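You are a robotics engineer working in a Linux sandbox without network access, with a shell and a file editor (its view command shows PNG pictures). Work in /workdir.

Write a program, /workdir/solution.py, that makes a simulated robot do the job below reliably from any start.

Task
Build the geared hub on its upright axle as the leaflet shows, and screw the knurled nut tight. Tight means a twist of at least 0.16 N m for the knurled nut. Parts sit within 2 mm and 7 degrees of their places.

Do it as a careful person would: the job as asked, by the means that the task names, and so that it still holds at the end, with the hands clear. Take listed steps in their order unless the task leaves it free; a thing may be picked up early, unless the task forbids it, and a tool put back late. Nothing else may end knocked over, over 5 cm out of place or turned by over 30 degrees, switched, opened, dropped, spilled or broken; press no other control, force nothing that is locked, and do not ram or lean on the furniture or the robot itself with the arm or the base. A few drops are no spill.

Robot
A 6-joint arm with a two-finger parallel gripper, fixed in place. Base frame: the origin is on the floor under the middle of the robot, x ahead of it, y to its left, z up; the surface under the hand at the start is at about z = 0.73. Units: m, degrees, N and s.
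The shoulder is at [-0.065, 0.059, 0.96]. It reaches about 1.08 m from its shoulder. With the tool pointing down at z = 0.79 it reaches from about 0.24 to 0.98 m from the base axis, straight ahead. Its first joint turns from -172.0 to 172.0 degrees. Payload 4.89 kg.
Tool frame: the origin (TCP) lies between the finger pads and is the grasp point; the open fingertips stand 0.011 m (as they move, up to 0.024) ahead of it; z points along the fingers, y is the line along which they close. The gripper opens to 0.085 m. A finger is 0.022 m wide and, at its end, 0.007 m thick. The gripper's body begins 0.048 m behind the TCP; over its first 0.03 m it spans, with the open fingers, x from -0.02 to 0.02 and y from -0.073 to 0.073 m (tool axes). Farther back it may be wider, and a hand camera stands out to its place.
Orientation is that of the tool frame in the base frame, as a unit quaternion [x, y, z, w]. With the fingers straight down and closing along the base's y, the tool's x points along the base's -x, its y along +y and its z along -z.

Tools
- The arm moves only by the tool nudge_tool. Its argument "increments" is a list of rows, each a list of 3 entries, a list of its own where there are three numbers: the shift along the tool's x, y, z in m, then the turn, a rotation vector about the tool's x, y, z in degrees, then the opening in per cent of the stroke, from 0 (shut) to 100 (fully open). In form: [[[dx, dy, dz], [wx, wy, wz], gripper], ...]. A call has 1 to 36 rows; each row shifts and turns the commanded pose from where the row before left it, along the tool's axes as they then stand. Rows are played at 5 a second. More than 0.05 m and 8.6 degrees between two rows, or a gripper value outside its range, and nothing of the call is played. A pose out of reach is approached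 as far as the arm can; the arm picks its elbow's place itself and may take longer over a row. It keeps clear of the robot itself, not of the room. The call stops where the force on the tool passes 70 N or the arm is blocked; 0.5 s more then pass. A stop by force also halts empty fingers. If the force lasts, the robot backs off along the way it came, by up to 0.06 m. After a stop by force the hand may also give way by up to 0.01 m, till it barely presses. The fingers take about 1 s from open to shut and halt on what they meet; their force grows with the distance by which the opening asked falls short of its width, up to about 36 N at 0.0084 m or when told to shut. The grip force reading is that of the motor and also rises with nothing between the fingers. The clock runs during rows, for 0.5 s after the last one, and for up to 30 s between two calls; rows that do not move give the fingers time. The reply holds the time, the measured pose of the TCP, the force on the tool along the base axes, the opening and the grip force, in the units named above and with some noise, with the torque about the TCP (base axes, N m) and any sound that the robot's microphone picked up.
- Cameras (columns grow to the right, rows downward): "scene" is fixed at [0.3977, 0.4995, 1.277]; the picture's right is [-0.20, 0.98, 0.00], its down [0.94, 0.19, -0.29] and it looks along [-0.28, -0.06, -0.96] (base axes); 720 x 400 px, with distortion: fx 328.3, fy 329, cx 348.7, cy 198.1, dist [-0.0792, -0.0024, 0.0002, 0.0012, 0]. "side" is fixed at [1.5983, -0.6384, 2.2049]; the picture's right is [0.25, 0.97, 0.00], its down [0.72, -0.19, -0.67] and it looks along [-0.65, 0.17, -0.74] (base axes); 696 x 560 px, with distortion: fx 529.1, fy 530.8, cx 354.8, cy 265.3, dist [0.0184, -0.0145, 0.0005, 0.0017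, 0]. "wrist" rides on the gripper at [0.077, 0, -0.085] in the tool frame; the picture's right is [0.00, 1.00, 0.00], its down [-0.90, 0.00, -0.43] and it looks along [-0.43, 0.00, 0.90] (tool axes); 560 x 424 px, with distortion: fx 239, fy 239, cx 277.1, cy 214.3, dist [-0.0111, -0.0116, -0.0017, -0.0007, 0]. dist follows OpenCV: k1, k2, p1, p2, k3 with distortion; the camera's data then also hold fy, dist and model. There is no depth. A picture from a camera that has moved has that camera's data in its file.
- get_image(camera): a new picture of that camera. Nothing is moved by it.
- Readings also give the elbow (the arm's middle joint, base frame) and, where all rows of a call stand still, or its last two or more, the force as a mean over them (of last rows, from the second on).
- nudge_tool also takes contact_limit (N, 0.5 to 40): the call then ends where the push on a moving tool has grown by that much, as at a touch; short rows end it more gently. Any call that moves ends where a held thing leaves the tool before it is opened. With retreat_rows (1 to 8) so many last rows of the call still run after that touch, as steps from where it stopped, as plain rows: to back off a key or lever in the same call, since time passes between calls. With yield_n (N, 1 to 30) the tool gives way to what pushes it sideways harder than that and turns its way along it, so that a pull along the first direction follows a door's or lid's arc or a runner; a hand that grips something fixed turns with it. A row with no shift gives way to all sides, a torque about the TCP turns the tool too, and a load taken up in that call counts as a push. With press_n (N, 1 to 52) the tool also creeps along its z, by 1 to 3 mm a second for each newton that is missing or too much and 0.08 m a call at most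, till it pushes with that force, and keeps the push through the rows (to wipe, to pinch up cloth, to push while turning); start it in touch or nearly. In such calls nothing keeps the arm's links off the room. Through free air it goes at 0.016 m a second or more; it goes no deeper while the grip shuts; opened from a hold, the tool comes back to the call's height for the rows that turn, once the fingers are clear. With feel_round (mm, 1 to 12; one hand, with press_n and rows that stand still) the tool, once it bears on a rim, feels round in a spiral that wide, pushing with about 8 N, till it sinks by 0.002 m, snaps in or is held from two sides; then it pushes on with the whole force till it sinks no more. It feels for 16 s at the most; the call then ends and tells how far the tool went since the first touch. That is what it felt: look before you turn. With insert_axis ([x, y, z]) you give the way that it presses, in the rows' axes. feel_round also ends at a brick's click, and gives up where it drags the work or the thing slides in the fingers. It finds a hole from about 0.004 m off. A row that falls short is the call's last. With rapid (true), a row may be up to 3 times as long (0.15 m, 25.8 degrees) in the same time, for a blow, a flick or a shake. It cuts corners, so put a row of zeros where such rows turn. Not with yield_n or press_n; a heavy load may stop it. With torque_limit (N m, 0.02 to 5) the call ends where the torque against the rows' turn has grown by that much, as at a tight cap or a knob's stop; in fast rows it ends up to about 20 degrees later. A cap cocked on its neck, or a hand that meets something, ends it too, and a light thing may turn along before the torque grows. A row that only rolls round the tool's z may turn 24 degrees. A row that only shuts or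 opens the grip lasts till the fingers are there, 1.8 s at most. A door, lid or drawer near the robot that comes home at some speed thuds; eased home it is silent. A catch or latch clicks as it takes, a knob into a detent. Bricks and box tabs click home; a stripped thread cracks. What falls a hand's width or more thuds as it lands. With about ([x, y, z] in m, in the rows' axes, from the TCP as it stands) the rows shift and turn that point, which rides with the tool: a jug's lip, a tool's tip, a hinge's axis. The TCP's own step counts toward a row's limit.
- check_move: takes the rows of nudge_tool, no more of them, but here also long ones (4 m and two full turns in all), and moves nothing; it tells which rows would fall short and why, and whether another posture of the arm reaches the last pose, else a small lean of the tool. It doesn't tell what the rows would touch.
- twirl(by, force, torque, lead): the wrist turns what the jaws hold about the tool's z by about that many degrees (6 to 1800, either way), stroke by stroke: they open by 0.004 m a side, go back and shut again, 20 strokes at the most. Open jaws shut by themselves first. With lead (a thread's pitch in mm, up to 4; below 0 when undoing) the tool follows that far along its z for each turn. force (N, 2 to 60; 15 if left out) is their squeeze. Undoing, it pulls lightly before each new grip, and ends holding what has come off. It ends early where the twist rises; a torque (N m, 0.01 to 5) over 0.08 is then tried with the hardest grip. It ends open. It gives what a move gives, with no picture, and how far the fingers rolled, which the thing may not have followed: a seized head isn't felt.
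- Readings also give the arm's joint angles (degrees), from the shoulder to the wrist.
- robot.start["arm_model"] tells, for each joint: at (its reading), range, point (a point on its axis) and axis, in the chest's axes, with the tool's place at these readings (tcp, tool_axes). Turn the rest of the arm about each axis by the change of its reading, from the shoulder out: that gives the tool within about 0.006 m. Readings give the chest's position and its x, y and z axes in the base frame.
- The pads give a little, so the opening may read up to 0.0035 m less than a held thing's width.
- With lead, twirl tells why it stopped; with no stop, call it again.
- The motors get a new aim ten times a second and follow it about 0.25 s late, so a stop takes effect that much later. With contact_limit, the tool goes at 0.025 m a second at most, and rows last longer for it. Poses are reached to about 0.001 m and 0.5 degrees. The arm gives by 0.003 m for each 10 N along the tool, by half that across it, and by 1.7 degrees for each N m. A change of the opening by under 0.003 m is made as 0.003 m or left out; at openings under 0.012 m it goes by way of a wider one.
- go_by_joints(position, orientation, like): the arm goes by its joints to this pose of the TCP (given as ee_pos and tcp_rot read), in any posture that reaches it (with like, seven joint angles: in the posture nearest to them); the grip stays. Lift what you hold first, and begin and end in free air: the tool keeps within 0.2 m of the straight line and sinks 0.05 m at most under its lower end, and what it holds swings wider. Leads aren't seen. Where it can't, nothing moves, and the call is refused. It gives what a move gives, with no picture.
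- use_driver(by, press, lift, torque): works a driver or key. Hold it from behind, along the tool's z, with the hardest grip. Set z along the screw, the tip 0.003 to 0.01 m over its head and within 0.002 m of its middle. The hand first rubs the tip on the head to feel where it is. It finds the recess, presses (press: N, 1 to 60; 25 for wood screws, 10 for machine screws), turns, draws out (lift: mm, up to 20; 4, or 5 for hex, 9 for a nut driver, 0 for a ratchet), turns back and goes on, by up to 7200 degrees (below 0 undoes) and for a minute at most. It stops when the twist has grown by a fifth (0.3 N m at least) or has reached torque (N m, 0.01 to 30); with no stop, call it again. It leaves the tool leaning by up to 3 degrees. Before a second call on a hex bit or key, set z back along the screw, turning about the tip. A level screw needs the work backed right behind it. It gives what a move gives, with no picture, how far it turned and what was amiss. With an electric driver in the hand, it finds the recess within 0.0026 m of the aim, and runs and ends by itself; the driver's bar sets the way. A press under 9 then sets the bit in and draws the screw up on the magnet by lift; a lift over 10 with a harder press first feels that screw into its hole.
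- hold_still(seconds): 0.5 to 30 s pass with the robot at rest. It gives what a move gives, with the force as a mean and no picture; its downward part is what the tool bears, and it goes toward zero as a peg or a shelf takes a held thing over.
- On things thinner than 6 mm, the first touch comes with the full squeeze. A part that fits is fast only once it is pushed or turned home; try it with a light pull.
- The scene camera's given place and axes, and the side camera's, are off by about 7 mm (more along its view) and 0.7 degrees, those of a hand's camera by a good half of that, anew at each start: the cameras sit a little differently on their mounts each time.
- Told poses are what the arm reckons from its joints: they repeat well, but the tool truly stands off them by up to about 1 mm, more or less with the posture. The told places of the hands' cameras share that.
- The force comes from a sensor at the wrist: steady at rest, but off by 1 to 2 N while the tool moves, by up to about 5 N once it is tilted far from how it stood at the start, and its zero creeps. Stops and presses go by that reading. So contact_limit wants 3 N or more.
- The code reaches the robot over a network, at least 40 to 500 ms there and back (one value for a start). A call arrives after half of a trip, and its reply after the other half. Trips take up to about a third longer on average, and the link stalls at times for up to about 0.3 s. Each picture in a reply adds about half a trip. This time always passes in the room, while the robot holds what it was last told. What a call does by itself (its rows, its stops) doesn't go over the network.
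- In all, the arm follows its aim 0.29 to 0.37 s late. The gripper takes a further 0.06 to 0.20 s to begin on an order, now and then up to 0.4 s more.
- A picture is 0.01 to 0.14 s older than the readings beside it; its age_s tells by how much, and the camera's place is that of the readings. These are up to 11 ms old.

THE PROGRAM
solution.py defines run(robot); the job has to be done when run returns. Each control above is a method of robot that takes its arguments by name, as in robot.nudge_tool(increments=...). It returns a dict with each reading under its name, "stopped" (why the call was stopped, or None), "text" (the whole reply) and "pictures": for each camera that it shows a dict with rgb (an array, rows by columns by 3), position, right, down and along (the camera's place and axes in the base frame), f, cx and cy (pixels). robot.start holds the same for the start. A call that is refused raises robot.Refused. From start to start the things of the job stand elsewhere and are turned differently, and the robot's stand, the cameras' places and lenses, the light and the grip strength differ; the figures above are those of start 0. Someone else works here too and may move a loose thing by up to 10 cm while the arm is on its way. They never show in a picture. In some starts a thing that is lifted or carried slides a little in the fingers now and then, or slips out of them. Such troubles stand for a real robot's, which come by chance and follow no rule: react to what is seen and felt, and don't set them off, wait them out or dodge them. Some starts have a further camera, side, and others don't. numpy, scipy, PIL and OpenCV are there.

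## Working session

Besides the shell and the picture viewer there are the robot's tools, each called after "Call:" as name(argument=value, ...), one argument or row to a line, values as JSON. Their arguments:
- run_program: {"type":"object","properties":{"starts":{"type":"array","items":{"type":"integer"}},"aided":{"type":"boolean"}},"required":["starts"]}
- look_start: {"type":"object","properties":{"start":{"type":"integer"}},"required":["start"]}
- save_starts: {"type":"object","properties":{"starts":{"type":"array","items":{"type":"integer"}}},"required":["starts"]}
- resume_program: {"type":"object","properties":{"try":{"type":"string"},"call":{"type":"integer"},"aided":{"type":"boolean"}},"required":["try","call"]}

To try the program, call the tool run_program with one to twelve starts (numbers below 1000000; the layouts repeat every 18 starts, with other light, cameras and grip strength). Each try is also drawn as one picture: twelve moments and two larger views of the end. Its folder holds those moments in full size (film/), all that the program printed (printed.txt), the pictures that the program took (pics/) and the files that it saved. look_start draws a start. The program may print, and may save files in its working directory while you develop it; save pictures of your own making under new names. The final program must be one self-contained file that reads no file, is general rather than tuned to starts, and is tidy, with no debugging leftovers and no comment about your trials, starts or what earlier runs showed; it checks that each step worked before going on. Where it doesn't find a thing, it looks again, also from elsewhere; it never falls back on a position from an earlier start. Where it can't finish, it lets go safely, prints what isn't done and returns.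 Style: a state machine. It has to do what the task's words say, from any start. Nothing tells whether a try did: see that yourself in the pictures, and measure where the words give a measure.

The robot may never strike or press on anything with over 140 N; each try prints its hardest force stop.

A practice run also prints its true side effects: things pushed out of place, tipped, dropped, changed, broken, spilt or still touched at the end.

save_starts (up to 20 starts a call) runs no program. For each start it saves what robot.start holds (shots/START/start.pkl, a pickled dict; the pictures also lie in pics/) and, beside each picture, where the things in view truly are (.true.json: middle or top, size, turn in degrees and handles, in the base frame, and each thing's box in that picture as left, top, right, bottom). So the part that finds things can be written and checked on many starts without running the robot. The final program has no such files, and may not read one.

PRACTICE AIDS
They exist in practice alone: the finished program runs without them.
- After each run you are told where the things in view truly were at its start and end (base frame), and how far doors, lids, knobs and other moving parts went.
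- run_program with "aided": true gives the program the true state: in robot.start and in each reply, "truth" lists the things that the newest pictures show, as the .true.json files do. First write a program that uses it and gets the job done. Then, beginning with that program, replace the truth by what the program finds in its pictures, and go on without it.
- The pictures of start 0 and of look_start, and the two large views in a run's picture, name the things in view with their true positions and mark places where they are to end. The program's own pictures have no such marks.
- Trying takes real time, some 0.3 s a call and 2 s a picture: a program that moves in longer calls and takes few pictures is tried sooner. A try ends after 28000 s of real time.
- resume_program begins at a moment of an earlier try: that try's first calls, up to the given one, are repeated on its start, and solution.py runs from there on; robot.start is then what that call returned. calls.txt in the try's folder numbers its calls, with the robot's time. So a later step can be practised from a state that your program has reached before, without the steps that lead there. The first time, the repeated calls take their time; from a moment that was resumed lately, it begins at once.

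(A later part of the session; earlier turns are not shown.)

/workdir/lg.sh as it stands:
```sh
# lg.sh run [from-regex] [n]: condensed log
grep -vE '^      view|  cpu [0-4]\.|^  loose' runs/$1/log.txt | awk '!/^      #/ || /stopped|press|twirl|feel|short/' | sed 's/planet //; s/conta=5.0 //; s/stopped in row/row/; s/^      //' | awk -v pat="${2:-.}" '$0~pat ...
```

Call:
run_program(
  starts=[1,3,4,5,6,8,9,10,11,12,15,17],
  aided=true,
)

```text
start 1: the program did not end by itself; ended at 83 s after 61 calls; force stops 0; side effects: none; picture: runs/029_start1/film.png
truly, at the start (base frame, m): red bearing middle [0.175, 0.695, 0.753], turned 0.0 degrees; planet cage middle [0.337, 0.681, 0.749], turned 99.0 degrees; planet pin middle [0.43, 0.685, 0.754], turned 0.0 degrees; planet gear middle [0.636, 0.622, 0.735], turned -176.0 degrees; planet pin middle [0.48, 0.685, 0.754], turned 0.0 degrees; planet gear middle [0.426, 0.811, 0.747], turned 166.0 degrees; planet pin middle [0.53, 0.685, 0.754], turned 0.0 degrees; cage plate middle [0.175, 0.785, 0.753], turned 0.0 degrees; gear ring middle [0.061, 0.7, 0.754], turned 117.0 degrees; cross clutch middle [0.175, 0.88, 0.753], turned 0.0 degrees; hub shell middle [0.038, 0.882, 0.769], turned -78.0 degrees; blue bearing middle [0.25, 0.899, 0.746], turned -125.0 degrees; dust cover middle [0.505, 0.84, 0.753], turned 0.0 degrees; axle sleeve middle [0.605, 0.786, 0.746], turned -9.0 degrees; knurled nut middle [0.408, 0.929, 0.747], turned -57.0 degrees; hub gear parts board middle [0.305, 0.79, 0.741], turned 0.0 degrees
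truly, at the end (base frame, m): red bearing middle [0.175, 0.695, 0.753], turned 0.0 degrees; planet cage middle [0.337, 0.681, 0.749], turned 99.0 degrees; planet pin middle [0.43, 0.685, 0.754], turned 0.0 degrees; planet pin middle [0.48, 0.685, 0.754], turned 0.0 degrees; planet gear middle [0.426, 0.811, 0.747], turned 166.0 degrees; planet pin middle [0.53, 0.685, 0.754], turned 0.0 degrees; planet gear middle [0.555, 0.66, 0.747], turned -26.0 degrees; cage plate middle [0.175, 0.785, 0.753], turned 0.0 degrees; gear ring middle [0.061, 0.7, 0.754], turned 117.0 degrees; cross clutch middle [0.175, 0.88, 0.753], turned 0.0 degrees; hub shell middle [0.038, 0.882, 0.769], turned -78.0 degrees; blue bearing middle [0.25, 0.899, 0.746], turned -125.0 degrees; dust cover middle [0.505, 0.84, 0.753], turned 0.0 degrees; knurled nut middle [0.408, 0.929, 0.747], turned -57.0 degrees; hub axle middle [0.305, 0.81, 0.799], turned 0.0 degrees; hub gear parts board middle [0.305, 0.79, 0.741], turned 0.0 degrees

start 3: the program ran to its end; ended at 581 s after 397 calls; force stops 0; side effects: none; picture: runs/029_start3/film.png
truly, at the start (base frame, m): red bearing middle [0.075, 0.595, 0.753], turned 0.0 degrees; planet cage middle [-0.116, 0.582, 0.749], turned 87.0 degrees; planet pin middle [0.33, 0.585, 0.754], turned 0.0 degrees; planet gear middle [0.478, 0.844, 0.747], turned 119.0 degrees; planet pin middle [0.38, 0.585, 0.754], turned 0.0 degrees; planet gear middle [0.358, 0.677, 0.747], turned 34.0 degrees; planet pin middle [0.43, 0.585, 0.754], turned 0.0 degrees; planet gear middle [0.263, 0.553, 0.747], turned -5.0 degrees; planet gear middle [0.536, 0.663, 0.747], turned -44.0 degrees; cage plate middle [0.075, 0.685, 0.753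], turned 0.0 degrees; gear ring middle [0.003, 0.608, 0.754], turned 29.0 degrees; cross clutch middle [0.075, 0.78, 0.753], turned 0.0 degrees; hub shell middle [-0.131, 0.709, 0.769], turned -19.0 degrees; blue bearing middle [0.453, 0.521, 0.734], turned -38.0 degrees; dust cover middle [0.405, 0.74, 0.753], turned 0.0 degrees; axle sleeve middle [0.539, 0.807, 0.746], turned 0.0 degrees
truly, at the end (base frame, m): red bearing middle [0.206, 0.605, 0.745], turned 0.0 degrees; planet cage middle [-0.116, 0.582, 0.749], turned 87.0 degrees; planet pin middle [0.33, 0.585, 0.754], turned 0.0 degrees; planet gear middle [0.478, 0.844, 0.747], turned 119.0 degrees; planet pin middle [0.38, 0.585, 0.754], turned 0.0 degrees; planet gear middle [0.358, 0.677, 0.747], turned 34.0 degrees; planet pin middle [0.43, 0.585, 0.754], turned 0.0 degrees; planet gear middle [0.263, 0.553, 0.747], turned -5.0 degrees; planet pin middle [0.48, 0.585, 0.754], turned 0.0 degrees; planet gear middle [0.536, 0.663, 0.747], turned -44.0 degrees; cage plate middle [0.075, 0.685, 0.753], turned 0.0 degrees; gear ring middle [0.003, 0.608, 0.754], turned 29.0 degrees; cross clutch middle [0.075, 0.78, 0.753], turned 0.0 degrees; hub shell middle [-0.131, 0.709, 0.769], turned -19.0 degrees; blue bearing middle [0.453, 0.521, 0.734], turned -38.0 degrees; dust cover middle [0.405, 0.74, 0.753], turned 0.0 degrees
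Giving up: no progress in state GRASP.
Not fitted: 1 x red bearing, 1 x planet cage, 4 x planet pin, 4 x planet gear, 1 x cage plate, 1 x gear ring, 1 x cross clutch, 1 x hub shell, 1 x blue bearing, 1 x dust cover, 1 x axle sleeve, 1 x knurled nut.
The nut is not tight.

start 4: the program ran to its end; ended at 1323 s after 831 calls; force stops 0; side effects: none; picture: runs/029_start4/film.png
truly, at the start (base frame, m): red bearing middle [0.025, 0.595, 0.753], turned 0.0 degrees; planet cage middle [-0.091, 0.524, 0.745], turned 42.0 degrees; planet gear middle [0.111, 0.548, 0.747], turned -53.0 degrees; planet gear middle [0.389, 0.626, 0.747], turned 82.0 degrees; planet gear middle [0.404, 0.838, 0.747], turned 30.0 degrees; planet gear middle [0.452, 0.775, 0.747], turned 24.0 degrees; cage plate middle [0.025, 0.685, 0.753], turned 0.0 degrees; gear ring middle [-0.05, 0.743, 0.754], turned 85.0 degrees; cross clutch middle [0.025, 0.78, 0.753], turned 0.0 degrees; hub shell middle [-0.151, 0.709, 0.769], turned 47.0 degrees; blue bearing middle [0.148, 0.799, 0.746], turned -86.0 degrees; dust cover middle [0.355, 0.74, 0.753], turned 0.0 degrees; axle sleeve middle [0.501, 0.654, 0.746], turned 58.0 degrees; knurled nut middle [0.032, 0.736, 0.747], turned -85.0 degrees; rim plug middle [-0.326, 0.567, 0.752], turned 0.0 degrees; rim plug middle [-0.326, 0.603, 0.752], turned 0.0 degrees
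truly, at the end (base frame, m): red bearing middle [0.155, 0.71, 0.771], turned 0.0 degrees; planet cage middle [0.155, 0.71, 0.782], turned 1.0 degrees; planet gear middle [0.171, 0.71, 0.794], turned 170.0 degrees; planet gear middle [0.154, 0.726, 0.794], turned -144.0 degrees; planet gear middle [0.155, 0.694, 0.794], turned 34.0 degrees; cage plate middle [0.155, 0.71, 0.802], turned 2.0 degrees; gear ring middle [0.155, 0.71, 0.791], turned 89.0 degrees; cross clutch middle [0.155, 0.71, 0.809], turned -1.0 degrees; hub shell middle [0.155, 0.71, 0.799], turned 49.0 degrees; blue bearing middle [0.155, 0.71, 0.826], turned -57.0 degrees; dust cover middle [0.155, 0.71, 0.832], turned -8.0 degrees; axle sleeve middle [0.155, 0.71, 0.84], turned -38.0 degrees; knurled nut middle [0.155, 0.71, 0.849], turned -63.0 degrees; hub axle middle [0.155, 0.71, 0.799], turned 0.0 degrees; hub gear parts board middle [0.155, 0.69, 0.741], turned 0.0 degrees; hub gear leaflet middle [0.079, 0.983, 0.863], turned -3.0 degrees
The red bearing is in place.
The planet cage is in place.
The planet pin is in place.
The planet pin is in place.
The planet pin slipped out of the fingers.
The planet pin is in place.
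The planet pin is in place.
The planet gear is in place.
The planet gear is in place.
The planet gear is in place.
The planet gear is in place.
The cage plate is in place.
The gear ring is in place.
The cross clutch is in place.
The hub shell slipped out of the fingers.
The hub shell is in place.
The blue bearing is in place.
The dust cover is in place.
The axle sleeve is in place.
The knurled nut is in place.
The hub is built and its nut is tight.

start 5: the program ran to its end; ended at 1277 s after 715 calls; force stops 0; side effects: none; picture: runs/029_start5/film.png
truly, at the start (base frame, m): red bearing middle [0.075, 0.595, 0.753], turned 0.0 degrees; planet cage middle [-0.018, 0.53, 0.747], turned 107.0 degrees; planet gear middle [0.417, 0.562, 0.747], turned 96.0 degrees; planet gear middle [0.309, 0.525, 0.735], turned -60.0 degrees; planet gear middle [0.592, 0.632, 0.747], turned 52.0 degrees; cage plate middle [0.075, 0.685, 0.753], turned 0.0 degrees; gear ring middle [-0.209, 0.701, 0.75], turned 177.0 degrees; cross clutch middle [0.075, 0.78, 0.753], turned 0.0 degrees; hub shell middle [-0.068, 0.732, 0.769], turned -63.0 degrees; blue bearing middle [0.346, 0.827, 0.746], turned -22.0 degrees; dust cover middle [0.405, 0.74, 0.753], turned 0.0 degrees; axle sleeve middle [0.578, 0.582, 0.746], turned 138.0 degrees; knurled nut middle [0.214, 0.593, 0.747], turned -142.0 degrees; rim plug middle [-0.276, 0.567, 0.752], turned 0.0 degrees; rim plug middle [-0.276, 0.603, 0.752], turned 0.0 degrees; blue nipple driver middle [-0.29, 0.708, 0.796], turned 0.0 degrees
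truly, at the end (base frame, m): red bearing middle [0.206, 0.71, 0.771], turned 1.0 degrees; planet cage middle [0.205, 0.71, 0.782], turned 90.0 degrees; planet gear middle [0.222, 0.711, 0.794], turned -165.0 degrees; planet gear middle [0.189, 0.71, 0.794], turned -148.0 degrees; planet gear middle [0.205, 0.695, 0.794], turned 102.0 degrees; planet gear middle [0.205, 0.726, 0.794], turned -124.0 degrees; cage plate middle [0.206, 0.71, 0.802], turned 0.0 degrees; gear ring middle [-0.209, 0.701, 0.75], turned 177.0 degrees; cross clutch middle [0.075, 0.78, 0.753], turned 0.0 degrees; hub shell middle [-0.068, 0.732, 0.769], turned -63.0 degrees; blue bearing middle [0.346, 0.827, 0.746], turned -22.0 degrees; dust cover middle [0.405, 0.74, 0.753], turned 0.0 degrees; axle sleeve middle [0.578, 0.582, 0.746], turned 138.0 degrees; knurled nut middle [0.214, 0.593, 0.747], turned -142.0 degrees; hub axle middle [0.205, 0.71, 0.799], turned 0.0 degrees; hub gear parts board middle [0.205, 0.69, 0.741], turned 0.0 degrees
The red bearing is in place.
The planet cage is in place.
The planet pin is in place.
The planet pin is in place.
The planet pin slipped out of the fingers.
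The planet pin is in place.
The planet pin is in place.
The planet gear is in place.
The planet gear is in place.
The planet gear is in place.
The planet gear is in place.
The cage plate is in place.
Giving up: no progress in state SURVEY.
Not fitted: 1 x gear ring, 1 x cross clutch, 1 x hub shell, 1 x blue bearing, 1 x dust cover, 1 x axle sleeve, 1 x knurled nut.
The nut is not tight.

start 6: the program ran to its end; ended at 1312 s after 700 calls; force stops 0; side effects: none; picture: runs/029_start6/film.png
truly, at the start (base frame, m): red bearing middle [0.125, 0.545, 0.753], turned 0.0 degrees; planet cage middle [-0.049, 0.597, 0.749], turned 45.0 degrees; planet pin middle [0.38, 0.535, 0.754], turned 0.0 degrees; planet gear middle [0.484, 0.754, 0.747], turned -56.0 degrees; planet pin middle [0.43, 0.535, 0.754], turned 0.0 degrees; planet gear middle [0.486, 0.61, 0.747], turned -77.0 degrees; planet pin middle [0.48, 0.535, 0.754], turned 0.0 degrees; planet gear middle [0.268, 0.486, 0.747], turned 118.0 degrees; planet gear middle [0.63, 0.65, 0.747], turned -180.0 degrees; cage plate middle [0.125, 0.635, 0.753], turned 0.0 degrees; gear ring middle [0.091, 0.477, 0.752], turned 98.0 degrees; cross clutch middle [0.125, 0.73, 0.753], turned 0.0 degrees; hub shell middle [-0.12, 0.743, 0.769], turned -178.0 degrees; blue bearing middle [0.366, 0.474, 0.74], turned 65.0 degrees; dust cover middle [0.455, 0.69, 0.753], turned 0.0 degrees; axle sleeve middle [0.577, 0.756, 0.746], turned 92.0 degrees
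truly, at the end (base frame, m): red bearing middle [0.255, 0.66, 0.771], turned 0.0 degrees; planet cage middle [0.255, 0.66, 0.782], turned 0.0 degrees; planet gear middle [0.271, 0.66, 0.794], turned 34.0 degrees; planet gear middle [0.255, 0.644, 0.794], turned -81.0 degrees; planet gear middle [0.239, 0.66, 0.794], turned 32.0 degrees; cage plate middle [0.256, 0.66, 0.802], turned 1.0 degrees; gear ring middle [0.091, 0.477, 0.752], turned 98.0 degrees; cross clutch middle [0.125, 0.73, 0.753], turned 0.0 degrees; hub shell middle [-0.12, 0.743, 0.769], turned -178.0 degrees; blue bearing middle [0.366, 0.474, 0.74], turned 65.0 degrees; dust cover middle [0.455, 0.69, 0.753], turned 0.0 degrees; axle sleeve middle [0.577, 0.756, 0.746], turned 92.0 degrees; knurled nut middle [0.304, 0.76, 0.747], turned -61.0 degrees; hub axle middle [0.255, 0.66, 0.799], turned 0.0 degrees; hub gear parts board middle [0.255, 0.64, 0.741], turned 0.0 degrees; hub gear leaflet middle [0.2, 0.951, 0.863], turned -11.0 degrees
The red bearing is in place.
The planet cage is in place.
The planet pin is in place.
The planet pin is in place.
The planet pin is in place.
The planet pin is in place.
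The planet gear is in place.
The planet gear is in place.
The planet gear is in place.
The planet gear is in place.
The cage plate is in place.
Giving up: no progress in state SURVEY.
Not fitted: 1 x gear ring, 1 x cross clutch, 1 x hub shell, 1 x blue bearing, 1 x dust cover, 1 x axle sleeve, 1 x knurled nut.
The nut is not tight.

start 8: the program ran to its end; ended at 1572 s after 797 calls; force stops 0; side effects: none; picture: runs/029_start8/film.png
truly, at the start (base frame, m): red bearing middle [0.025, 0.645, 0.753], turned 0.0 degrees; planet cage middle [-0.218, 0.694, 0.749], turned 108.0 degrees; planet gear middle [0.279, 0.593, 0.747], turned 123.0 degrees; planet gear middle [0.316, 0.569, 0.738], turned 178.0 degrees; planet gear middle [0.277, 0.787, 0.747], turned 73.0 degrees; planet gear middle [0.463, 0.662, 0.747], turned -92.0 degrees; cage plate middle [0.025, 0.735, 0.753], turned 0.0 degrees; gear ring middle [-0.084, 0.679, 0.754], turned -142.0 degrees; cross clutch middle [0.025, 0.83, 0.753], turned 0.0 degrees; hub shell middle [-0.097, 0.84, 0.769], turned 124.0 degrees; blue bearing middle [0.126, 0.856, 0.746], turned -76.0 degrees; dust cover middle [0.355, 0.79, 0.753], turned 0.0 degrees; axle sleeve middle [0.501, 0.838, 0.746], turned 129.0 degrees; knurled nut middle [0.286, 0.673, 0.747], turned -89.0 degrees; hub gear parts board middle [0.155, 0.74, 0.741], turned 0.0 degrees; hub axle middle [0.155, 0.76, 0.799], turned 0.0 degrees
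truly, at the end (base frame, m): red bearing middle [0.155, 0.76, 0.771], turned 0.0 degrees; planet cage middle [0.155, 0.761, 0.782], turned 90.0 degrees; cage plate middle [0.155, 0.76, 0.802], turned 1.0 degrees; gear ring middle [0.155, 0.76, 0.791], turned -142.0 degrees; cross clutch middle [0.155, 0.76, 0.809], turned -1.0 degrees; hub shell middle [0.155, 0.76, 0.799], turned 127.0 degrees; blue bearing middle [0.155, 0.76, 0.826], turned -63.0 degrees; dust cover middle [0.155, 0.76, 0.832], turned -9.0 degrees; axle sleeve middle [0.155, 0.76, 0.84], turned 63.0 degrees; knurled nut middle [0.155, 0.76, 0.849], turned -72.0 degrees; hub axle middle [0.155, 0.76, 0.799], turned 0.0 degrees; hub gear parts board middle [0.155, 0.74, 0.741], turned 0.0 degrees; hub gear leaflet middle [0.223, 1.03, 0.863], turned 2.0 degrees
The red bearing is in place.
The planet cage is in place.
The planet pin is in place.
The planet pin is in place.
The planet pin is in place.
The planet pin is in place.
The planet gear is in place.
The planet gear is in place.
The planet gear is in place.
The planet gear is in place.
The cage plate is in place.
The gear ring is in place.
The cross clutch is in place.
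The hub shell is in place.
The blue bearing is in place.
The dust cover is in place.
The axle sleeve is in place.
The knurled nut is in place.
The hub is built and its nut is tight.

start 9: the program ran to its end; ended at 1228 s after 794 calls; force stops 0; side effects: none; picture: runs/029_start9/film.png
truly, at the start (base frame, m): red bearing middle [0.438, 0.474, 0.753], turned -45.0 degrees; planet cage middle [0.363, 0.498, 0.749], turned -140.0 degrees; planet gear middle [0.721, 0.539, 0.747], turned -153.0 degrees; planet gear middle [0.769, 0.445, 0.747], turned -152.0 degrees; planet gear middle [0.478, 0.338, 0.738], turned 135.0 degrees; planet gear middle [0.786, 0.13, 0.747], turned 91.0 degrees; cage plate middle [0.502, 0.537, 0.753], turned -45.0 degrees; gear ring middle [0.404, 0.407, 0.75], turned -73.0 degrees; cross clutch middle [0.569, 0.605, 0.753], turned -45.0 degrees; hub shell middle [0.399, 0.762, 0.769], turned -135.0 degrees; blue bearing middle [0.838, 0.38, 0.746], turned 6.0 degrees; dust cover middle [0.774, 0.343, 0.753], turned -45.0 degrees; axle sleeve middle [0.809, 0.157, 0.746], turned -115.0 degrees; knurled nut middle [0.672, 0.273, 0.747], turned -50.0 degrees; hub axle middle [0.612, 0.463, 0.799], turned -45.0 degrees; hub gear parts board middle [0.598, 0.449, 0.741], turned -45.0 degrees
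truly, at the end (base frame, m): red bearing middle [0.612, 0.463, 0.771], turned -45.0 degrees; planet cage middle [0.612, 0.463, 0.782], turned -134.0 degrees; planet gear middle [0.721, 0.539, 0.747], turned -153.0 degrees; planet pin middle [0.601, 0.452, 0.793], turned -44.0 degrees; planet gear middle [0.769, 0.446, 0.747], turned -152.0 degrees; planet pin middle [0.641, 0.273, 0.744], turned 127.0 degrees; planet gear middle [0.478, 0.338, 0.738], turned 135.0 degrees; planet pin middle [0.623, 0.452, 0.793], turned 5.0 degrees; planet gear middle [0.786, 0.13, 0.747], turned 91.0 degrees; cage plate middle [0.502, 0.537, 0.753], turned -45.0 degrees; gear ring middle [0.404, 0.407, 0.75], turned -73.0 degrees; cross clutch middle [0.569, 0.605, 0.753], turned -45.0 degrees; hub shell middle [0.399, 0.762, 0.769], turned -135.0 degrees; blue bearing middle [0.838, 0.38, 0.746], turned 6.0 degrees; dust cover middle [0.774, 0.343, 0.753], turned -45.0 degrees; axle sleeve middle [0.809, 0.157, 0.746], turned -115.0 degrees
The red bearing is in place.
The planet cage slipped out of the fingers.
The planet cage is in place.
The planet pin is in place.
The planet pin is in place.
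The planet pin slipped out of the fingers.
The planet pin is in place.
The planet pin slipped out of the fingers.
Giving up: no progress in state SURVEY.
Not fitted: 1 x planet pin, 4 x planet gear, 1 x cage plate, 1 x gear ring, 1 x cross clutch, 1 x hub shell, 1 x blue bearing, 1 x dust cover, 1 x axle sleeve, 1 x knurled nut.
The nut is not tight.

start 10: the program ran to its end; ended at 1325 s after 861 calls; force stops 0; side effects: none; picture: runs/029_start10/film.png
truly, at the start (base frame, m): red bearing middle [0.125, 0.495, 0.753], turned 0.0 degrees; planet cage middle [-0.005, 0.704, 0.749], turned 152.0 degrees; planet gear middle [0.53, 0.423, 0.735], turned 148.0 degrees; planet gear middle [0.375, 0.587, 0.747], turned 123.0 degrees; planet gear middle [0.266, 0.444, 0.747], turned -91.0 degrees; planet gear middle [0.597, 0.613, 0.747], turned -167.0 degrees; cage plate middle [0.125, 0.585, 0.753], turned 0.0 degrees; gear ring middle [-0.064, 0.462, 0.754], turned -77.0 degrees; cross clutch middle [0.125, 0.68, 0.753], turned 0.0 degrees; hub shell middle [-0.138, 0.598, 0.769], turned -116.0 degrees; blue bearing middle [0.611, 0.428, 0.741], turned 166.0 degrees; dust cover middle [0.455, 0.64, 0.753], turned 0.0 degrees; axle sleeve middle [0.535, 0.724, 0.746], turned 5.0 degrees; knurled nut middle [0.193, 0.724, 0.747], turned 176.0 degrees; hub axle middle [0.255, 0.61, 0.799], turned 0.0 degrees; hub gear parts board middle [0.255, 0.59, 0.741], turned 0.0 degrees
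truly, at the end (base frame, m): red bearing middle [0.255, 0.61, 0.771], turned -1.0 degrees; planet cage middle [0.255, 0.611, 0.782], turned 179.0 degrees; planet gear middle [0.255, 0.594, 0.794], turned -167.0 degrees; cage plate middle [0.255, 0.61, 0.802], turned -1.0 degrees; gear ring middle [0.255, 0.61, 0.791], turned -73.0 degrees; hub shell middle [0.255, 0.61, 0.799], turned -105.0 degrees; blue bearing middle [0.255, 0.61, 0.826], turned 158.0 degrees; dust cover middle [0.255, 0.611, 0.832], turned -5.0 degrees; axle sleeve middle [0.255, 0.61, 0.84], turned -81.0 degrees; knurled nut middle [0.255, 0.61, 0.849], turned -169.0 degrees; hub axle middle [0.255, 0.61, 0.799], turned 0.0 degrees; hub gear parts board middle [0.255, 0.59, 0.741], turned 0.0 degrees; hub gear leaflet middle [0.22, 0.902, 0.863], turned 4.0 degrees
The red bearing is in place.
The planet cage is in place.
The planet pin slipped out of the fingers.
The planet pin is in place.
The planet pin is in place.
The planet pin is in place.
The planet pin is in place.
The planet gear is in place.
The planet gear is in place.
The planet gear is in place.
The planet gear is in place.
The cage plate is in place.
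The gear ring slipped out of the fingers.
The gear ring is in place.
The cross clutch is in place.
The hub shell is in place.
The blue bearing is in place.
The dust cover is in place.
The axle sleeve is in place.
The knurled nut is in place.
The hub is built and its nut is tight.

start 11: the program ran to its end; ended at 1206 s after 784 calls; force stops 0; side effects: none; picture: runs/029_start11/film.png
truly, at the start (base frame, m): red bearing middle [0.075, 0.545, 0.753], turned 0.0 degrees; planet cage middle [0.232, 0.515, 0.749], turned -15.0 degrees; planet gear middle [0.055, 0.59, 0.747], turned -76.0 degrees; planet gear middle [0.173, 0.763, 0.747], turned 58.0 degrees; planet gear middle [0.524, 0.464, 0.735], turned 151.0 degrees; planet gear middle [0.561, 0.616, 0.747], turned 136.0 degrees; cage plate middle [0.075, 0.635, 0.753], turned 0.0 degrees; gear ring middle [-0.109, 0.775, 0.754], turned -48.0 degrees; cross clutch middle [0.075, 0.73, 0.753], turned 0.0 degrees; hub shell middle [-0.139, 0.613, 0.769], turned 92.0 degrees; blue bearing middle [0.281, 0.783, 0.746], turned 30.0 degrees; dust cover middle [0.405, 0.69, 0.753], turned 0.0 degrees; axle sleeve middle [0.563, 0.693, 0.746], turned -174.0 degrees; knurled nut middle [0.389, 0.638, 0.747], turned 47.0 degrees; hub axle middle [0.205, 0.66, 0.799], turned 0.0 degrees; hub gear parts board middle [0.205, 0.64, 0.741], turned 0.0 degrees
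truly, at the end (base frame, m): red bearing middle [0.205, 0.66, 0.771], turned 0.0 degrees; planet cage middle [0.205, 0.66, 0.782], turned 1.0 degrees; planet gear middle [0.221, 0.66, 0.794], turned 12.0 degrees; planet gear middle [0.19, 0.66, 0.794], turned -11.0 degrees; cage plate middle [0.206, 0.66, 0.802], turned 1.0 degrees; gear ring middle [0.206, 0.66, 0.791], turned -47.0 degrees; cross clutch middle [0.205, 0.66, 0.809], turned -1.0 degrees; hub shell middle [0.206, 0.66, 0.799], turned 101.0 degrees; blue bearing middle [0.205, 0.66, 0.826], turned 27.0 degrees; dust cover middle [0.206, 0.66, 0.832], turned -9.0 degrees; axle sleeve middle [0.206, 0.66, 0.84], turned 171.0 degrees; knurled nut middle [0.205, 0.66, 0.849], turned 61.0 degrees; hub axle middle [0.205, 0.66, 0.799], turned 0.0 degrees; hub gear parts board middle [0.205, 0.64, 0.741], turned 0.0 degrees; hub gear leaflet middle [0.256, 0.916, 0.863], turned -2.0 degrees
The red bearing is in place.
The planet cage is in place.
The planet pin is in place.
The planet pin is in place.
The planet pin is in place.
The planet pin is in place.
The planet gear is in place.
The planet gear is in place.
The planet gear is in place.
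The planet gear is in place.
The cage plate is in place.
The gear ring is in place.
The cross clutch is in place.
The hub shell is in place.
The blue bearing is in place.
The dust cover is in place.
The axle sleeve is in place.
The knurled nut is in place.
The hub is built and its nut is tight.

start 12: the program ran to its end; ended at 1214 s after 777 calls; force stops 0; side effects: none; picture: runs/029_start12/film.png
truly, at the start (base frame, m): red bearing middle [0.125, 0.545, 0.753], turned 0.0 degrees; planet cage middle [-0.094, 0.583, 0.749], turned 150.0 degrees; planet gear middle [0.082, 0.498, 0.747], turned -165.0 degrees; planet gear middle [0.241, 0.791, 0.747], turned 65.0 degrees; planet gear middle [0.519, 0.48, 0.738], turned -1.0 degrees; planet gear middle [0.518, 0.677, 0.747], turned -31.0 degrees; cage plate middle [0.125, 0.635, 0.753], turned 0.0 degrees; gear ring middle [-0.002, 0.557, 0.754], turned -87.0 degrees; cross clutch middle [0.125, 0.73, 0.753], turned 0.0 degrees; hub shell middle [-0.102, 0.701, 0.769], turned -157.0 degrees; blue bearing middle [0.218, 0.497, 0.746], turned 71.0 degrees; dust cover middle [0.455, 0.69, 0.753], turned 0.0 degrees; axle sleeve middle [0.63, 0.643, 0.746], turned -176.0 degrees; knurled nut middle [0.148, 0.782, 0.747], turned 53.0 degrees; blue nipple driver middle [-0.24, 0.658, 0.796], turned 0.0 degrees; rim plug middle [-0.226, 0.553, 0.752], turned 0.0 degrees
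truly, at the end (base frame, m): red bearing middle [0.255, 0.66, 0.771], turned 0.0 degrees; planet cage middle [0.255, 0.66, 0.782], turned 176.0 degrees; planet gear middle [0.271, 0.659, 0.794], turned -82.0 degrees; planet gear middle [0.254, 0.644, 0.794], turned 53.0 degrees; cage plate middle [0.255, 0.66, 0.802], turned -3.0 degrees; gear ring middle [0.255, 0.66, 0.791], turned -83.0 degrees; cross clutch middle [0.255, 0.66, 0.809], turned -1.0 degrees; hub shell middle [0.255, 0.66, 0.799], turned -157.0 degrees; blue bearing middle [0.255, 0.66, 0.826], turned 69.0 degrees; dust cover middle [0.255, 0.66, 0.832], turned -9.0 degrees; axle sleeve middle [0.255, 0.66, 0.84], turned 112.0 degrees; knurled nut middle [0.255, 0.66, 0.849], turned 70.0 degrees; hub axle middle [0.255, 0.66, 0.799], turned 0.0 degrees; hub gear parts board middle [0.255, 0.64, 0.741], turned 0.0 degrees; hub gear leaflet middle [0.272, 0.932, 0.863], turned -4.0 degrees
The red bearing is in place.
The planet cage is in place.
The planet pin is in place.
The planet pin is in place.
The planet pin is in place.
The planet pin is in place.
The planet gear is in place.
The planet gear is in place.
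The planet gear is in place.
The planet gear is in place.
The cage plate is in place.
The gear ring is in place.
The cross clutch is in place.
The hub shell is in place.
The blue bearing is in place.
The dust cover is in place.
The axle sleeve is in place.
The knurled nut is in place.
The hub is built and its nut is tight.

start 15: the program ran to its end; ended at 1464 s after 949 calls; force stops 0; side effects: none; picture: runs/029_start15/film.png
truly, at the start (base frame, m): red bearing middle [0.125, 0.595, 0.753], turned 0.0 degrees; planet cage middle [-0.057, 0.648, 0.749], turned 139.0 degrees; planet pin middle [0.38, 0.585, 0.754], turned 0.0 degrees; planet gear middle [0.399, 0.521, 0.735], turned -36.0 degrees; planet pin middle [0.43, 0.585, 0.754], turned 0.0 degrees; planet gear middle [0.435, 0.51, 0.735], turned 77.0 degrees; planet pin middle [0.48, 0.585, 0.754], turned 0.0 degrees; planet gear middle [0.327, 0.546, 0.747], turned 117.0 degrees; planet pin middle [0.53, 0.585, 0.754], turned 0.0 degrees; planet gear middle [0.637, 0.651, 0.747], turned 143.0 degrees; cage plate middle [0.125, 0.685, 0.753], turned 0.0 degrees; gear ring middle [0.053, 0.556, 0.754], turned -51.0 degrees; cross clutch middle [0.125, 0.78, 0.753], turned 0.0 degrees; hub shell middle [-0.143, 0.795, 0.769], turned 15.0 degrees; blue bearing middle [0.439, 0.647, 0.746], turned -74.0 degrees; dust cover middle [0.455, 0.74, 0.753], turned 0.0 degrees
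truly, at the end (base frame, m): red bearing middle [0.255, 0.71, 0.771], turned 0.0 degrees; planet cage middle [0.255, 0.71, 0.782], turned -180.0 degrees; planet gear middle [0.255, 0.726, 0.794], turned 145.0 degrees; planet gear middle [0.239, 0.71, 0.794], turned -10.0 degrees; planet gear middle [0.271, 0.71, 0.794], turned -149.0 degrees; cage plate middle [0.254, 0.711, 0.802], turned 1.0 degrees; gear ring middle [0.255, 0.71, 0.791], turned -46.0 degrees; cross clutch middle [0.255, 0.71, 0.809], turned -1.0 degrees; hub shell middle [0.255, 0.71, 0.799], turned -1.0 degrees; blue bearing middle [0.255, 0.71, 0.826], turned -77.0 degrees; dust cover middle [0.255, 0.711, 0.832], turned -8.0 degrees; axle sleeve middle [0.255, 0.711, 0.84], turned -143.0 degrees; knurled nut middle [0.255, 0.71, 0.849], turned 175.0 degrees; hub axle middle [0.255, 0.71, 0.799], turned 0.0 degrees; hub gear parts board middle [0.255, 0.69, 0.741], turned 0.0 degrees; hub gear leaflet middle [0.332, 0.992, 0.863], turned -6.0 degrees
The red bearing is in place.
The planet cage slipped out of the fingers.
The planet cage is in place.
The planet pin slipped out of the fingers.
The planet pin is in place.
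The planet pin slipped out of the fingers.
The planet pin is in place.
The planet pin is in place.
The planet pin is in place.
The planet gear is in place.
The planet gear is in place.
The planet gear is in place.
The planet gear is in place.
The cage plate is in place.
The gear ring is in place.
The cross clutch is in place.
The hub shell is in place.
The blue bearing is in place.
The dust cover is in place.
The axle sleeve is in place.
The knurled nut is in place.
The hub is built and its nut is tight.

start 17: the program ran to its end; ended at 1462 s after 802 calls; force stops 0; side effects: none; picture: runs/029_start17/film.png
truly, at the start (base frame, m): red bearing middle [0.175, 0.595, 0.753], turned 0.0 degrees; planet cage middle [0.035, 0.854, 0.746], turned 19.0 degrees; planet gear middle [0.53, 0.552, 0.747], turned -12.0 degrees; planet gear middle [0.614, 0.54, 0.747], turned -46.0 degrees; planet gear middle [0.358, 0.835, 0.747], turned 56.0 degrees; planet gear middle [0.565, 0.685, 0.747], turned 167.0 degrees; cage plate middle [0.175, 0.685, 0.753], turned 0.0 degrees; gear ring middle [0.241, 0.819, 0.754], turned -6.0 degrees; cross clutch middle [0.175, 0.78, 0.753], turned 0.0 degrees; hub shell middle [-0.067, 0.769, 0.769], turned 159.0 degrees; blue bearing middle [0.402, 0.53, 0.742], turned -10.0 degrees; dust cover middle [0.505, 0.74, 0.753], turned 0.0 degrees; axle sleeve middle [0.642, 0.672, 0.746], turned 156.0 degrees; knurled nut middle [0.415, 0.83, 0.747], turned -85.0 degrees
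truly, at the end (base frame, m): red bearing middle [0.305, 0.71, 0.771], turned -1.0 degrees; planet cage middle [0.305, 0.71, 0.782], turned 1.0 degrees; planet gear middle [0.306, 0.726, 0.794], turned 168.0 degrees; planet gear middle [0.321, 0.71, 0.794], turned 34.0 degrees; planet gear middle [0.29, 0.71, 0.794], turned 77.0 degrees; cage plate middle [0.305, 0.71, 0.802], turned 0.0 degrees; gear ring middle [0.306, 0.709, 0.791], turned 0.0 degrees; cross clutch middle [0.305, 0.71, 0.809], turned -1.0 degrees; hub shell middle [0.305, 0.71, 0.799], turned 151.0 degrees; blue bearing middle [0.305, 0.71, 0.826], turned -62.0 degrees; dust cover middle [0.305, 0.71, 0.832], turned -7.0 degrees; axle sleeve middle [0.305, 0.71, 0.84], turned 128.0 degrees; knurled nut middle [0.305, 0.71, 0.849], turned -67.0 degrees; hub axle middle [0.305, 0.71, 0.799], turned 0.0 degrees; hub gear parts board middle [0.305, 0.69, 0.741], turned 0.0 degrees; hub gear leaflet middle [0.305, 0.96, 0.863], turned 0.0 degrees
The red bearing is in place.
The planet cage is in place.
The planet pin is in place.
The planet pin is in place.
The planet pin is in place.
The planet pin is in place.
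The planet gear is in place.
The planet gear is in place.
The planet gear is in place.
The planet gear is in place.
The cage plate is in place.
The gear ring is in place.
The cross clutch is in place.
The hub shell is in place.
The blue bearing is in place.
The dust cover is in place.
The axle sleeve is in place.
The knurled nut is in place.
The hub is built and its nut is tight.
```

```bash
cd /workdir
tail -8 runs/029_start1/log.txt | cut -c1-200; cat runs/029_start1/printed.txt | tail -5; tail -3 runs/029_start1/calls.txt | cut -c1-200; ls -l --time-style=full-iso runs/029_start1/log.txt runs/029_start4/log.txt runs/029_start17/log.txt runs/029_start15/log.txt; echo; sh lg.sh 029_start3 'LOCATE step 0 ' 32 200
```

```text
      #54 t75 r1 [239.78, 5.99, 159.33] [-179.7, -25.0] w85.3 F [-0.5, 0.1, -0.4] Mz 0.02 
      view 18
      #56 t78 r6 [105.74, 41.03, 158.93] [-180.3, -25.0] w85.3 F [0.0, 0.4, -0.3] Mz 0.01 
      #57 t79 r1 [106.14, 40.83, 158.93] [-180.3, -25.0] w85.3 F [0.2, 0.7, -0.4] Mz -0.01 
      view 19
      #59 t81 r6 [-54.37, 38.81, 158.72] [-179.8, -25.1] w85.3 F [-0.1, 1.2, -0.3] Mz -0.05 
      #60 t82 r1 [-53.97, 38.81, 158.62] [-179.8, -25.1] w85.3 F [0.0, 0.8, -0.1] Mz -0.03 
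      view 20
59 81.1 s nudge_tool
60 82.1 s nudge_tool
61 82.4 s get_image
-rw-r--r-- 1 agent agent  4219 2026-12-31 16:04:48.009017894 +0000 runs/029_start1/log.txt
-rw-r--r-- 1 agent agent 94413 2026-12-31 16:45:10.636127468 +0000 runs/029_start15/log.txt
-rw-r--r-- 1 agent agent 80417 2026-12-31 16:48:26.616135734 +0000 runs/029_start17/log.txt
-rw-r--r-- 1 agent agent 83478 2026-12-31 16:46:12.404443700 +0000 runs/029_start4/log.txt

LOCATE step 0 red bearing call 70
SURVEY step 0 red bearing call 70
  cpu 24.6
LOCATE step 0 red bearing call 106
  located red bearing [-135.13, -117.95, 11.48] lean 0.0 spin 0.1 score 0.56 TRUE [-134.7, -118.7, 11.9] tilt 0 yaw 0
GRASP step 0 red bearing call 112
  climb [-1.84, 0.13, -0.86] score 0.76 TRUE [-134.7, -118.7, 11.9] tilt 0 yaw 0
  held [-4.64, 0.0, 20.27] level tilt -25.0
CARRY step 0 red bearing call 122
  slide [-1.75, 0.62] at [-0.5, 1.1, 128.2] TRUE [-2.2, -0.1, 128.9] tilt 0 yaw 0
INSERT step 0 red bearing call 125
#130 t198 r4 [-0.4, 4.05, 80.31] [-269.9, -25.2] w30.0 F [-0.2, 0.2, -1.9] Mz 0.01 row 3: TOUCH
#139 t210 r4 [-0.9, 4.64, 79.61] [-267.3, -24.7] w30.0 F [-2.8, -1.3, -1.9] Mz -0.04 row 3: TOUCH
#143 t215 r3 [0.1, 3.95, 87.11] [89.1, -24.9] w30.0 F [-3.5, -1.3, -0.6] Mz -0.06 row 3: TOUCH
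SET_DOWN step 0 red bearing call 144
#150 t226 r3 [-4.98, -105.48, 31.71] [90.0, -24.9] w30.0 F [0.2, 0.3, -2.2] Mz -0.02 row 3: TOUCH
LOCATE step 0 red bearing call 152
  located red bearing [-5.54, -112.47, 11.65] lean 0.1 spin 0.1 score 0.71 TRUE [-5.7, -111.1, 3.9] tilt 0 yaw 0
GRASP step 0 red bearing call 160
  climb [-2.09, -0.14, -0.99] score 0.79 TRUE [-5.7, -111.1, 3.9] tilt 0 yaw 0
LOCATE step 0 red bearing call 171
  located red bearing [-9.57, -110.68, 11.51] lean 0.0 spin 0.1 score 0.75 TRUE [-10.7, -110.1, 3.9] tilt 0 yaw 1
GRASP step 0 red bearing call 179
  climb [-1.63, 1.06, -0.77] score 0.73 TRUE [-10.7, -110.1, 3.9] tilt 0 yaw 1
LOCATE step 0 red bearing call 190
  located red bearing [-10.19, -110.2, 11.28] lean 0.1 spin 0.2 score 0.75 TRUE [-10.7, -109.1, 3.9] tilt 0 yaw 0
GRASP step 0 red bearing call 198
  climb [-1.88, 0.33, -0.89] score 0.78 TRUE [-10.7, -109.1, 3.9] tilt 0 yaw 0
LOCATE step 0 red bearing call 209
  located red bearing [-7.67, -110.1, 11.45] lean 0.0 spin 0.1 score 0.77 TRUE [-8.7, -109.1, 3.9] tilt 0 yaw 0
GRASP step 0 red bearing call 217
  climb [-1.55, 0.64, -0.72] score 0.77 TRUE [-8.7, -109.1, 3.9] tilt 0 yaw 0
```

```bash
cd /workdir && sh lg.sh 029_start5 'LOCATE step 11 ' 9 200; sh lg.sh 029_start6 'LOCATE step 11 ' 9 200;  sh lg.sh 029_start9 'LOCATE step 5 ' 45 180; grep -h -A1 "dropped at" runs/029*/log.txt | grep -v "^--" | head -0; for r in runs/029*; do grep -H -E "dropped at|^  truth" $r/log.txt | awk '/dropped/{d=$0; getline; print d, $0}' | sed 's/runs\/029_//g; s/\/log.txt://g' | cut -c1-170; done
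```

```text
LOCATE step 11 gear ring call 528
SEARCH_NEARBY step 11 gear ring call 534
  truth TRUE [-414.3, -10.1, 7.2] tilt 18 yaw 177
LOCATE step 11 gear ring call 546
SEARCH_NEARBY step 11 gear ring call 552
  truth TRUE [-414.3, -10.1, 7.2] tilt 18 yaw 177
LOCATE step 11 gear ring call 564
LOCATE step 11 gear ring call 570
SURVEY step 11 gear ring call 570
LOCATE step 11 gear ring call 495
SEARCH_NEARBY step 11 gear ring call 501
  truth TRUE [-164.0, -181.7, 10.1] tilt 23 yaw 98
LOCATE step 11 gear ring call 513
SEARCH_NEARBY step 11 gear ring call 519
  truth TRUE [-164.0, -181.7, 10.1] tilt 23 yaw 98
LOCATE step 11 gear ring call 531
LOCATE step 11 gear ring call 537
SURVEY step 11 gear ring call 537
LOCATE step 5 pin call 424
  located pin [124.63, -51.82, 2.6] lean 87.7 spin 11.9 score 0.54 TRUE [124.8, -52.2, 1.8] tilt 90 yaw 197
GRASP step 5 pin call 430
  climb [-0.8, -0.3, 0.29] score 0.48 TRUE [124.8, -52.2, 1.8] tilt 90 yaw 197
LOCATE step 5 pin call 441
  located pin [125.83, -51.45, 2.57] lean 86.3 spin 12.3 score 0.54 TRUE [125.5, -51.5, 1.8] tilt 90 yaw 198
GRASP step 5 pin call 449
  climb [-3.43, -1.09, 1.61] score 0.51 TRUE [125.5, -51.5, 1.8] tilt 90 yaw 198
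#458 t694 r2 [123.16, -40.35, 30.49] [-76.4, 25.0] w0.0 F [1.3, 0.3, 1.6] Mz -0.06 row 2: the held thing left the tool; the commanded pose is now the measured one
LOCATE step 5 pin call 461
  located pin [133.55, -48.99, 2.56] lean 82.6 spin 14.5 score 0.51 TRUE [132.6, -50.1, 1.8] tilt 90 yaw 15
GRASP step 5 pin call 469
  climb [-0.58, 0.95, -0.69] score 0.60 TRUE [132.6, -50.1, 1.8] tilt 90 yaw 15
  held [-4.25, 0.0, 30.42] level tilt 32.7
SET_DOWN step 5 pin call 479
#485 t737 r3 [179.05, -144.47, 32.69] [-256.8, 32.7] w0.0 F [0.5, -0.8, -0.5] Mz 0.04 row 3: the held thing left the tool; the commanded pose is now the measured one
AFTER_DROP step 5 pin call 485
  dropped at [179.05, -144.47, 32.69]
SEARCH_NEARBY step 5 pin call 487
  truth TRUE [155.1, -113.8, 1.8] tilt 90 yaw 172
LOCATE step 5 pin call 499
SEARCH_NEARBY step 5 pin call 505
  truth TRUE [155.1, -113.8, 1.8] tilt 90 yaw 172
LOCATE step 5 pin call 517
  located pin [154.42, -113.27, 2.53] lean 82.7 spin -4.2 score 0.50 TRUE [155.1, -113.8, 1.8] tilt 90 yaw 172
GRASP step 5 pin call 523
LOCATE step 5 pin call 523
SURVEY step 5 pin call 523
  cpu 29.2
LOCATE step 5 pin call 559
  located pin [154.61, -114.04, 2.61] lean 88.3 spin -1.0 score 0.64 TRUE [155.1, -113.8, 1.8] tilt 90 yaw 172
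GRASP step 5 pin call 565
LOCATE step 5 pin call 565
SURVEY step 5 pin call 565
  cpu 22.2
LOCATE step 5 pin call 601
SEARCH_NEARBY step 5 pin call 607
  truth TRUE [0.4, -15.2, 50.8] tilt 0 yaw 1
LOCATE step 5 pin call 619
SEARCH_NEARBY step 5 pin call 625
  truth TRUE [0.4, -15.2, 50.8] tilt 0 yaw 1
LOCATE step 5 pin call 637
SURVEY step 5 pin call 637
  cpu 25.3
LOCATE step 5 pin call 673
start10  dropped at [275.45, -131.33, 64.16] start10  truth TRUE [275.0, -125.3, 11.6] tilt 0 yaw 0
start10  dropped at [-278.26, -129.84, 94.74] start10  truth TRUE [-323.0, -145.7, 11.6] tilt 0 yaw -78
start15  dropped at [-268.89, -49.57, 93.56] start15  truth TRUE [-312.8, -61.9, 7.6] tilt 0 yaw 139
start15  dropped at [274.44, -132.19, 63.55] start15  truth TRUE [274.1, -125.5, 12.6] tilt 0 yaw 1
start15  dropped at [275.13, -132.38, 63.75] start15  truth TRUE [274.1, -125.5, 12.6] tilt 0 yaw 9
start4  dropped at [124.56, -132.24, 64.15] start4  truth TRUE [125.2, -126.4, 12.1] tilt 0 yaw -18
start4  dropped at [-186.17, -0.51, 134.97] start4  truth TRUE [-258.5, 1.7, 27.1] tilt 0 yaw 49
start5  dropped at [176.09, -132.33, 63.88] start5  truth TRUE [174.7, -126.1, 11.2] tilt 0 yaw -1
start9  dropped at [-199.44, -146.88, 55.02] start9  truth TRUE [-199.2, -150.6, 6.8] tilt 0 yaw -95
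start9  dropped at [99.02, -45.03, 119.32] start9  truth TRUE [125.5, -51.5, 1.8] tilt 90 yaw 215
start9  dropped at [179.05, -144.47, 32.69] start9  truth TRUE [155.1, -113.8, 1.8] tilt 90 yaw 172
```

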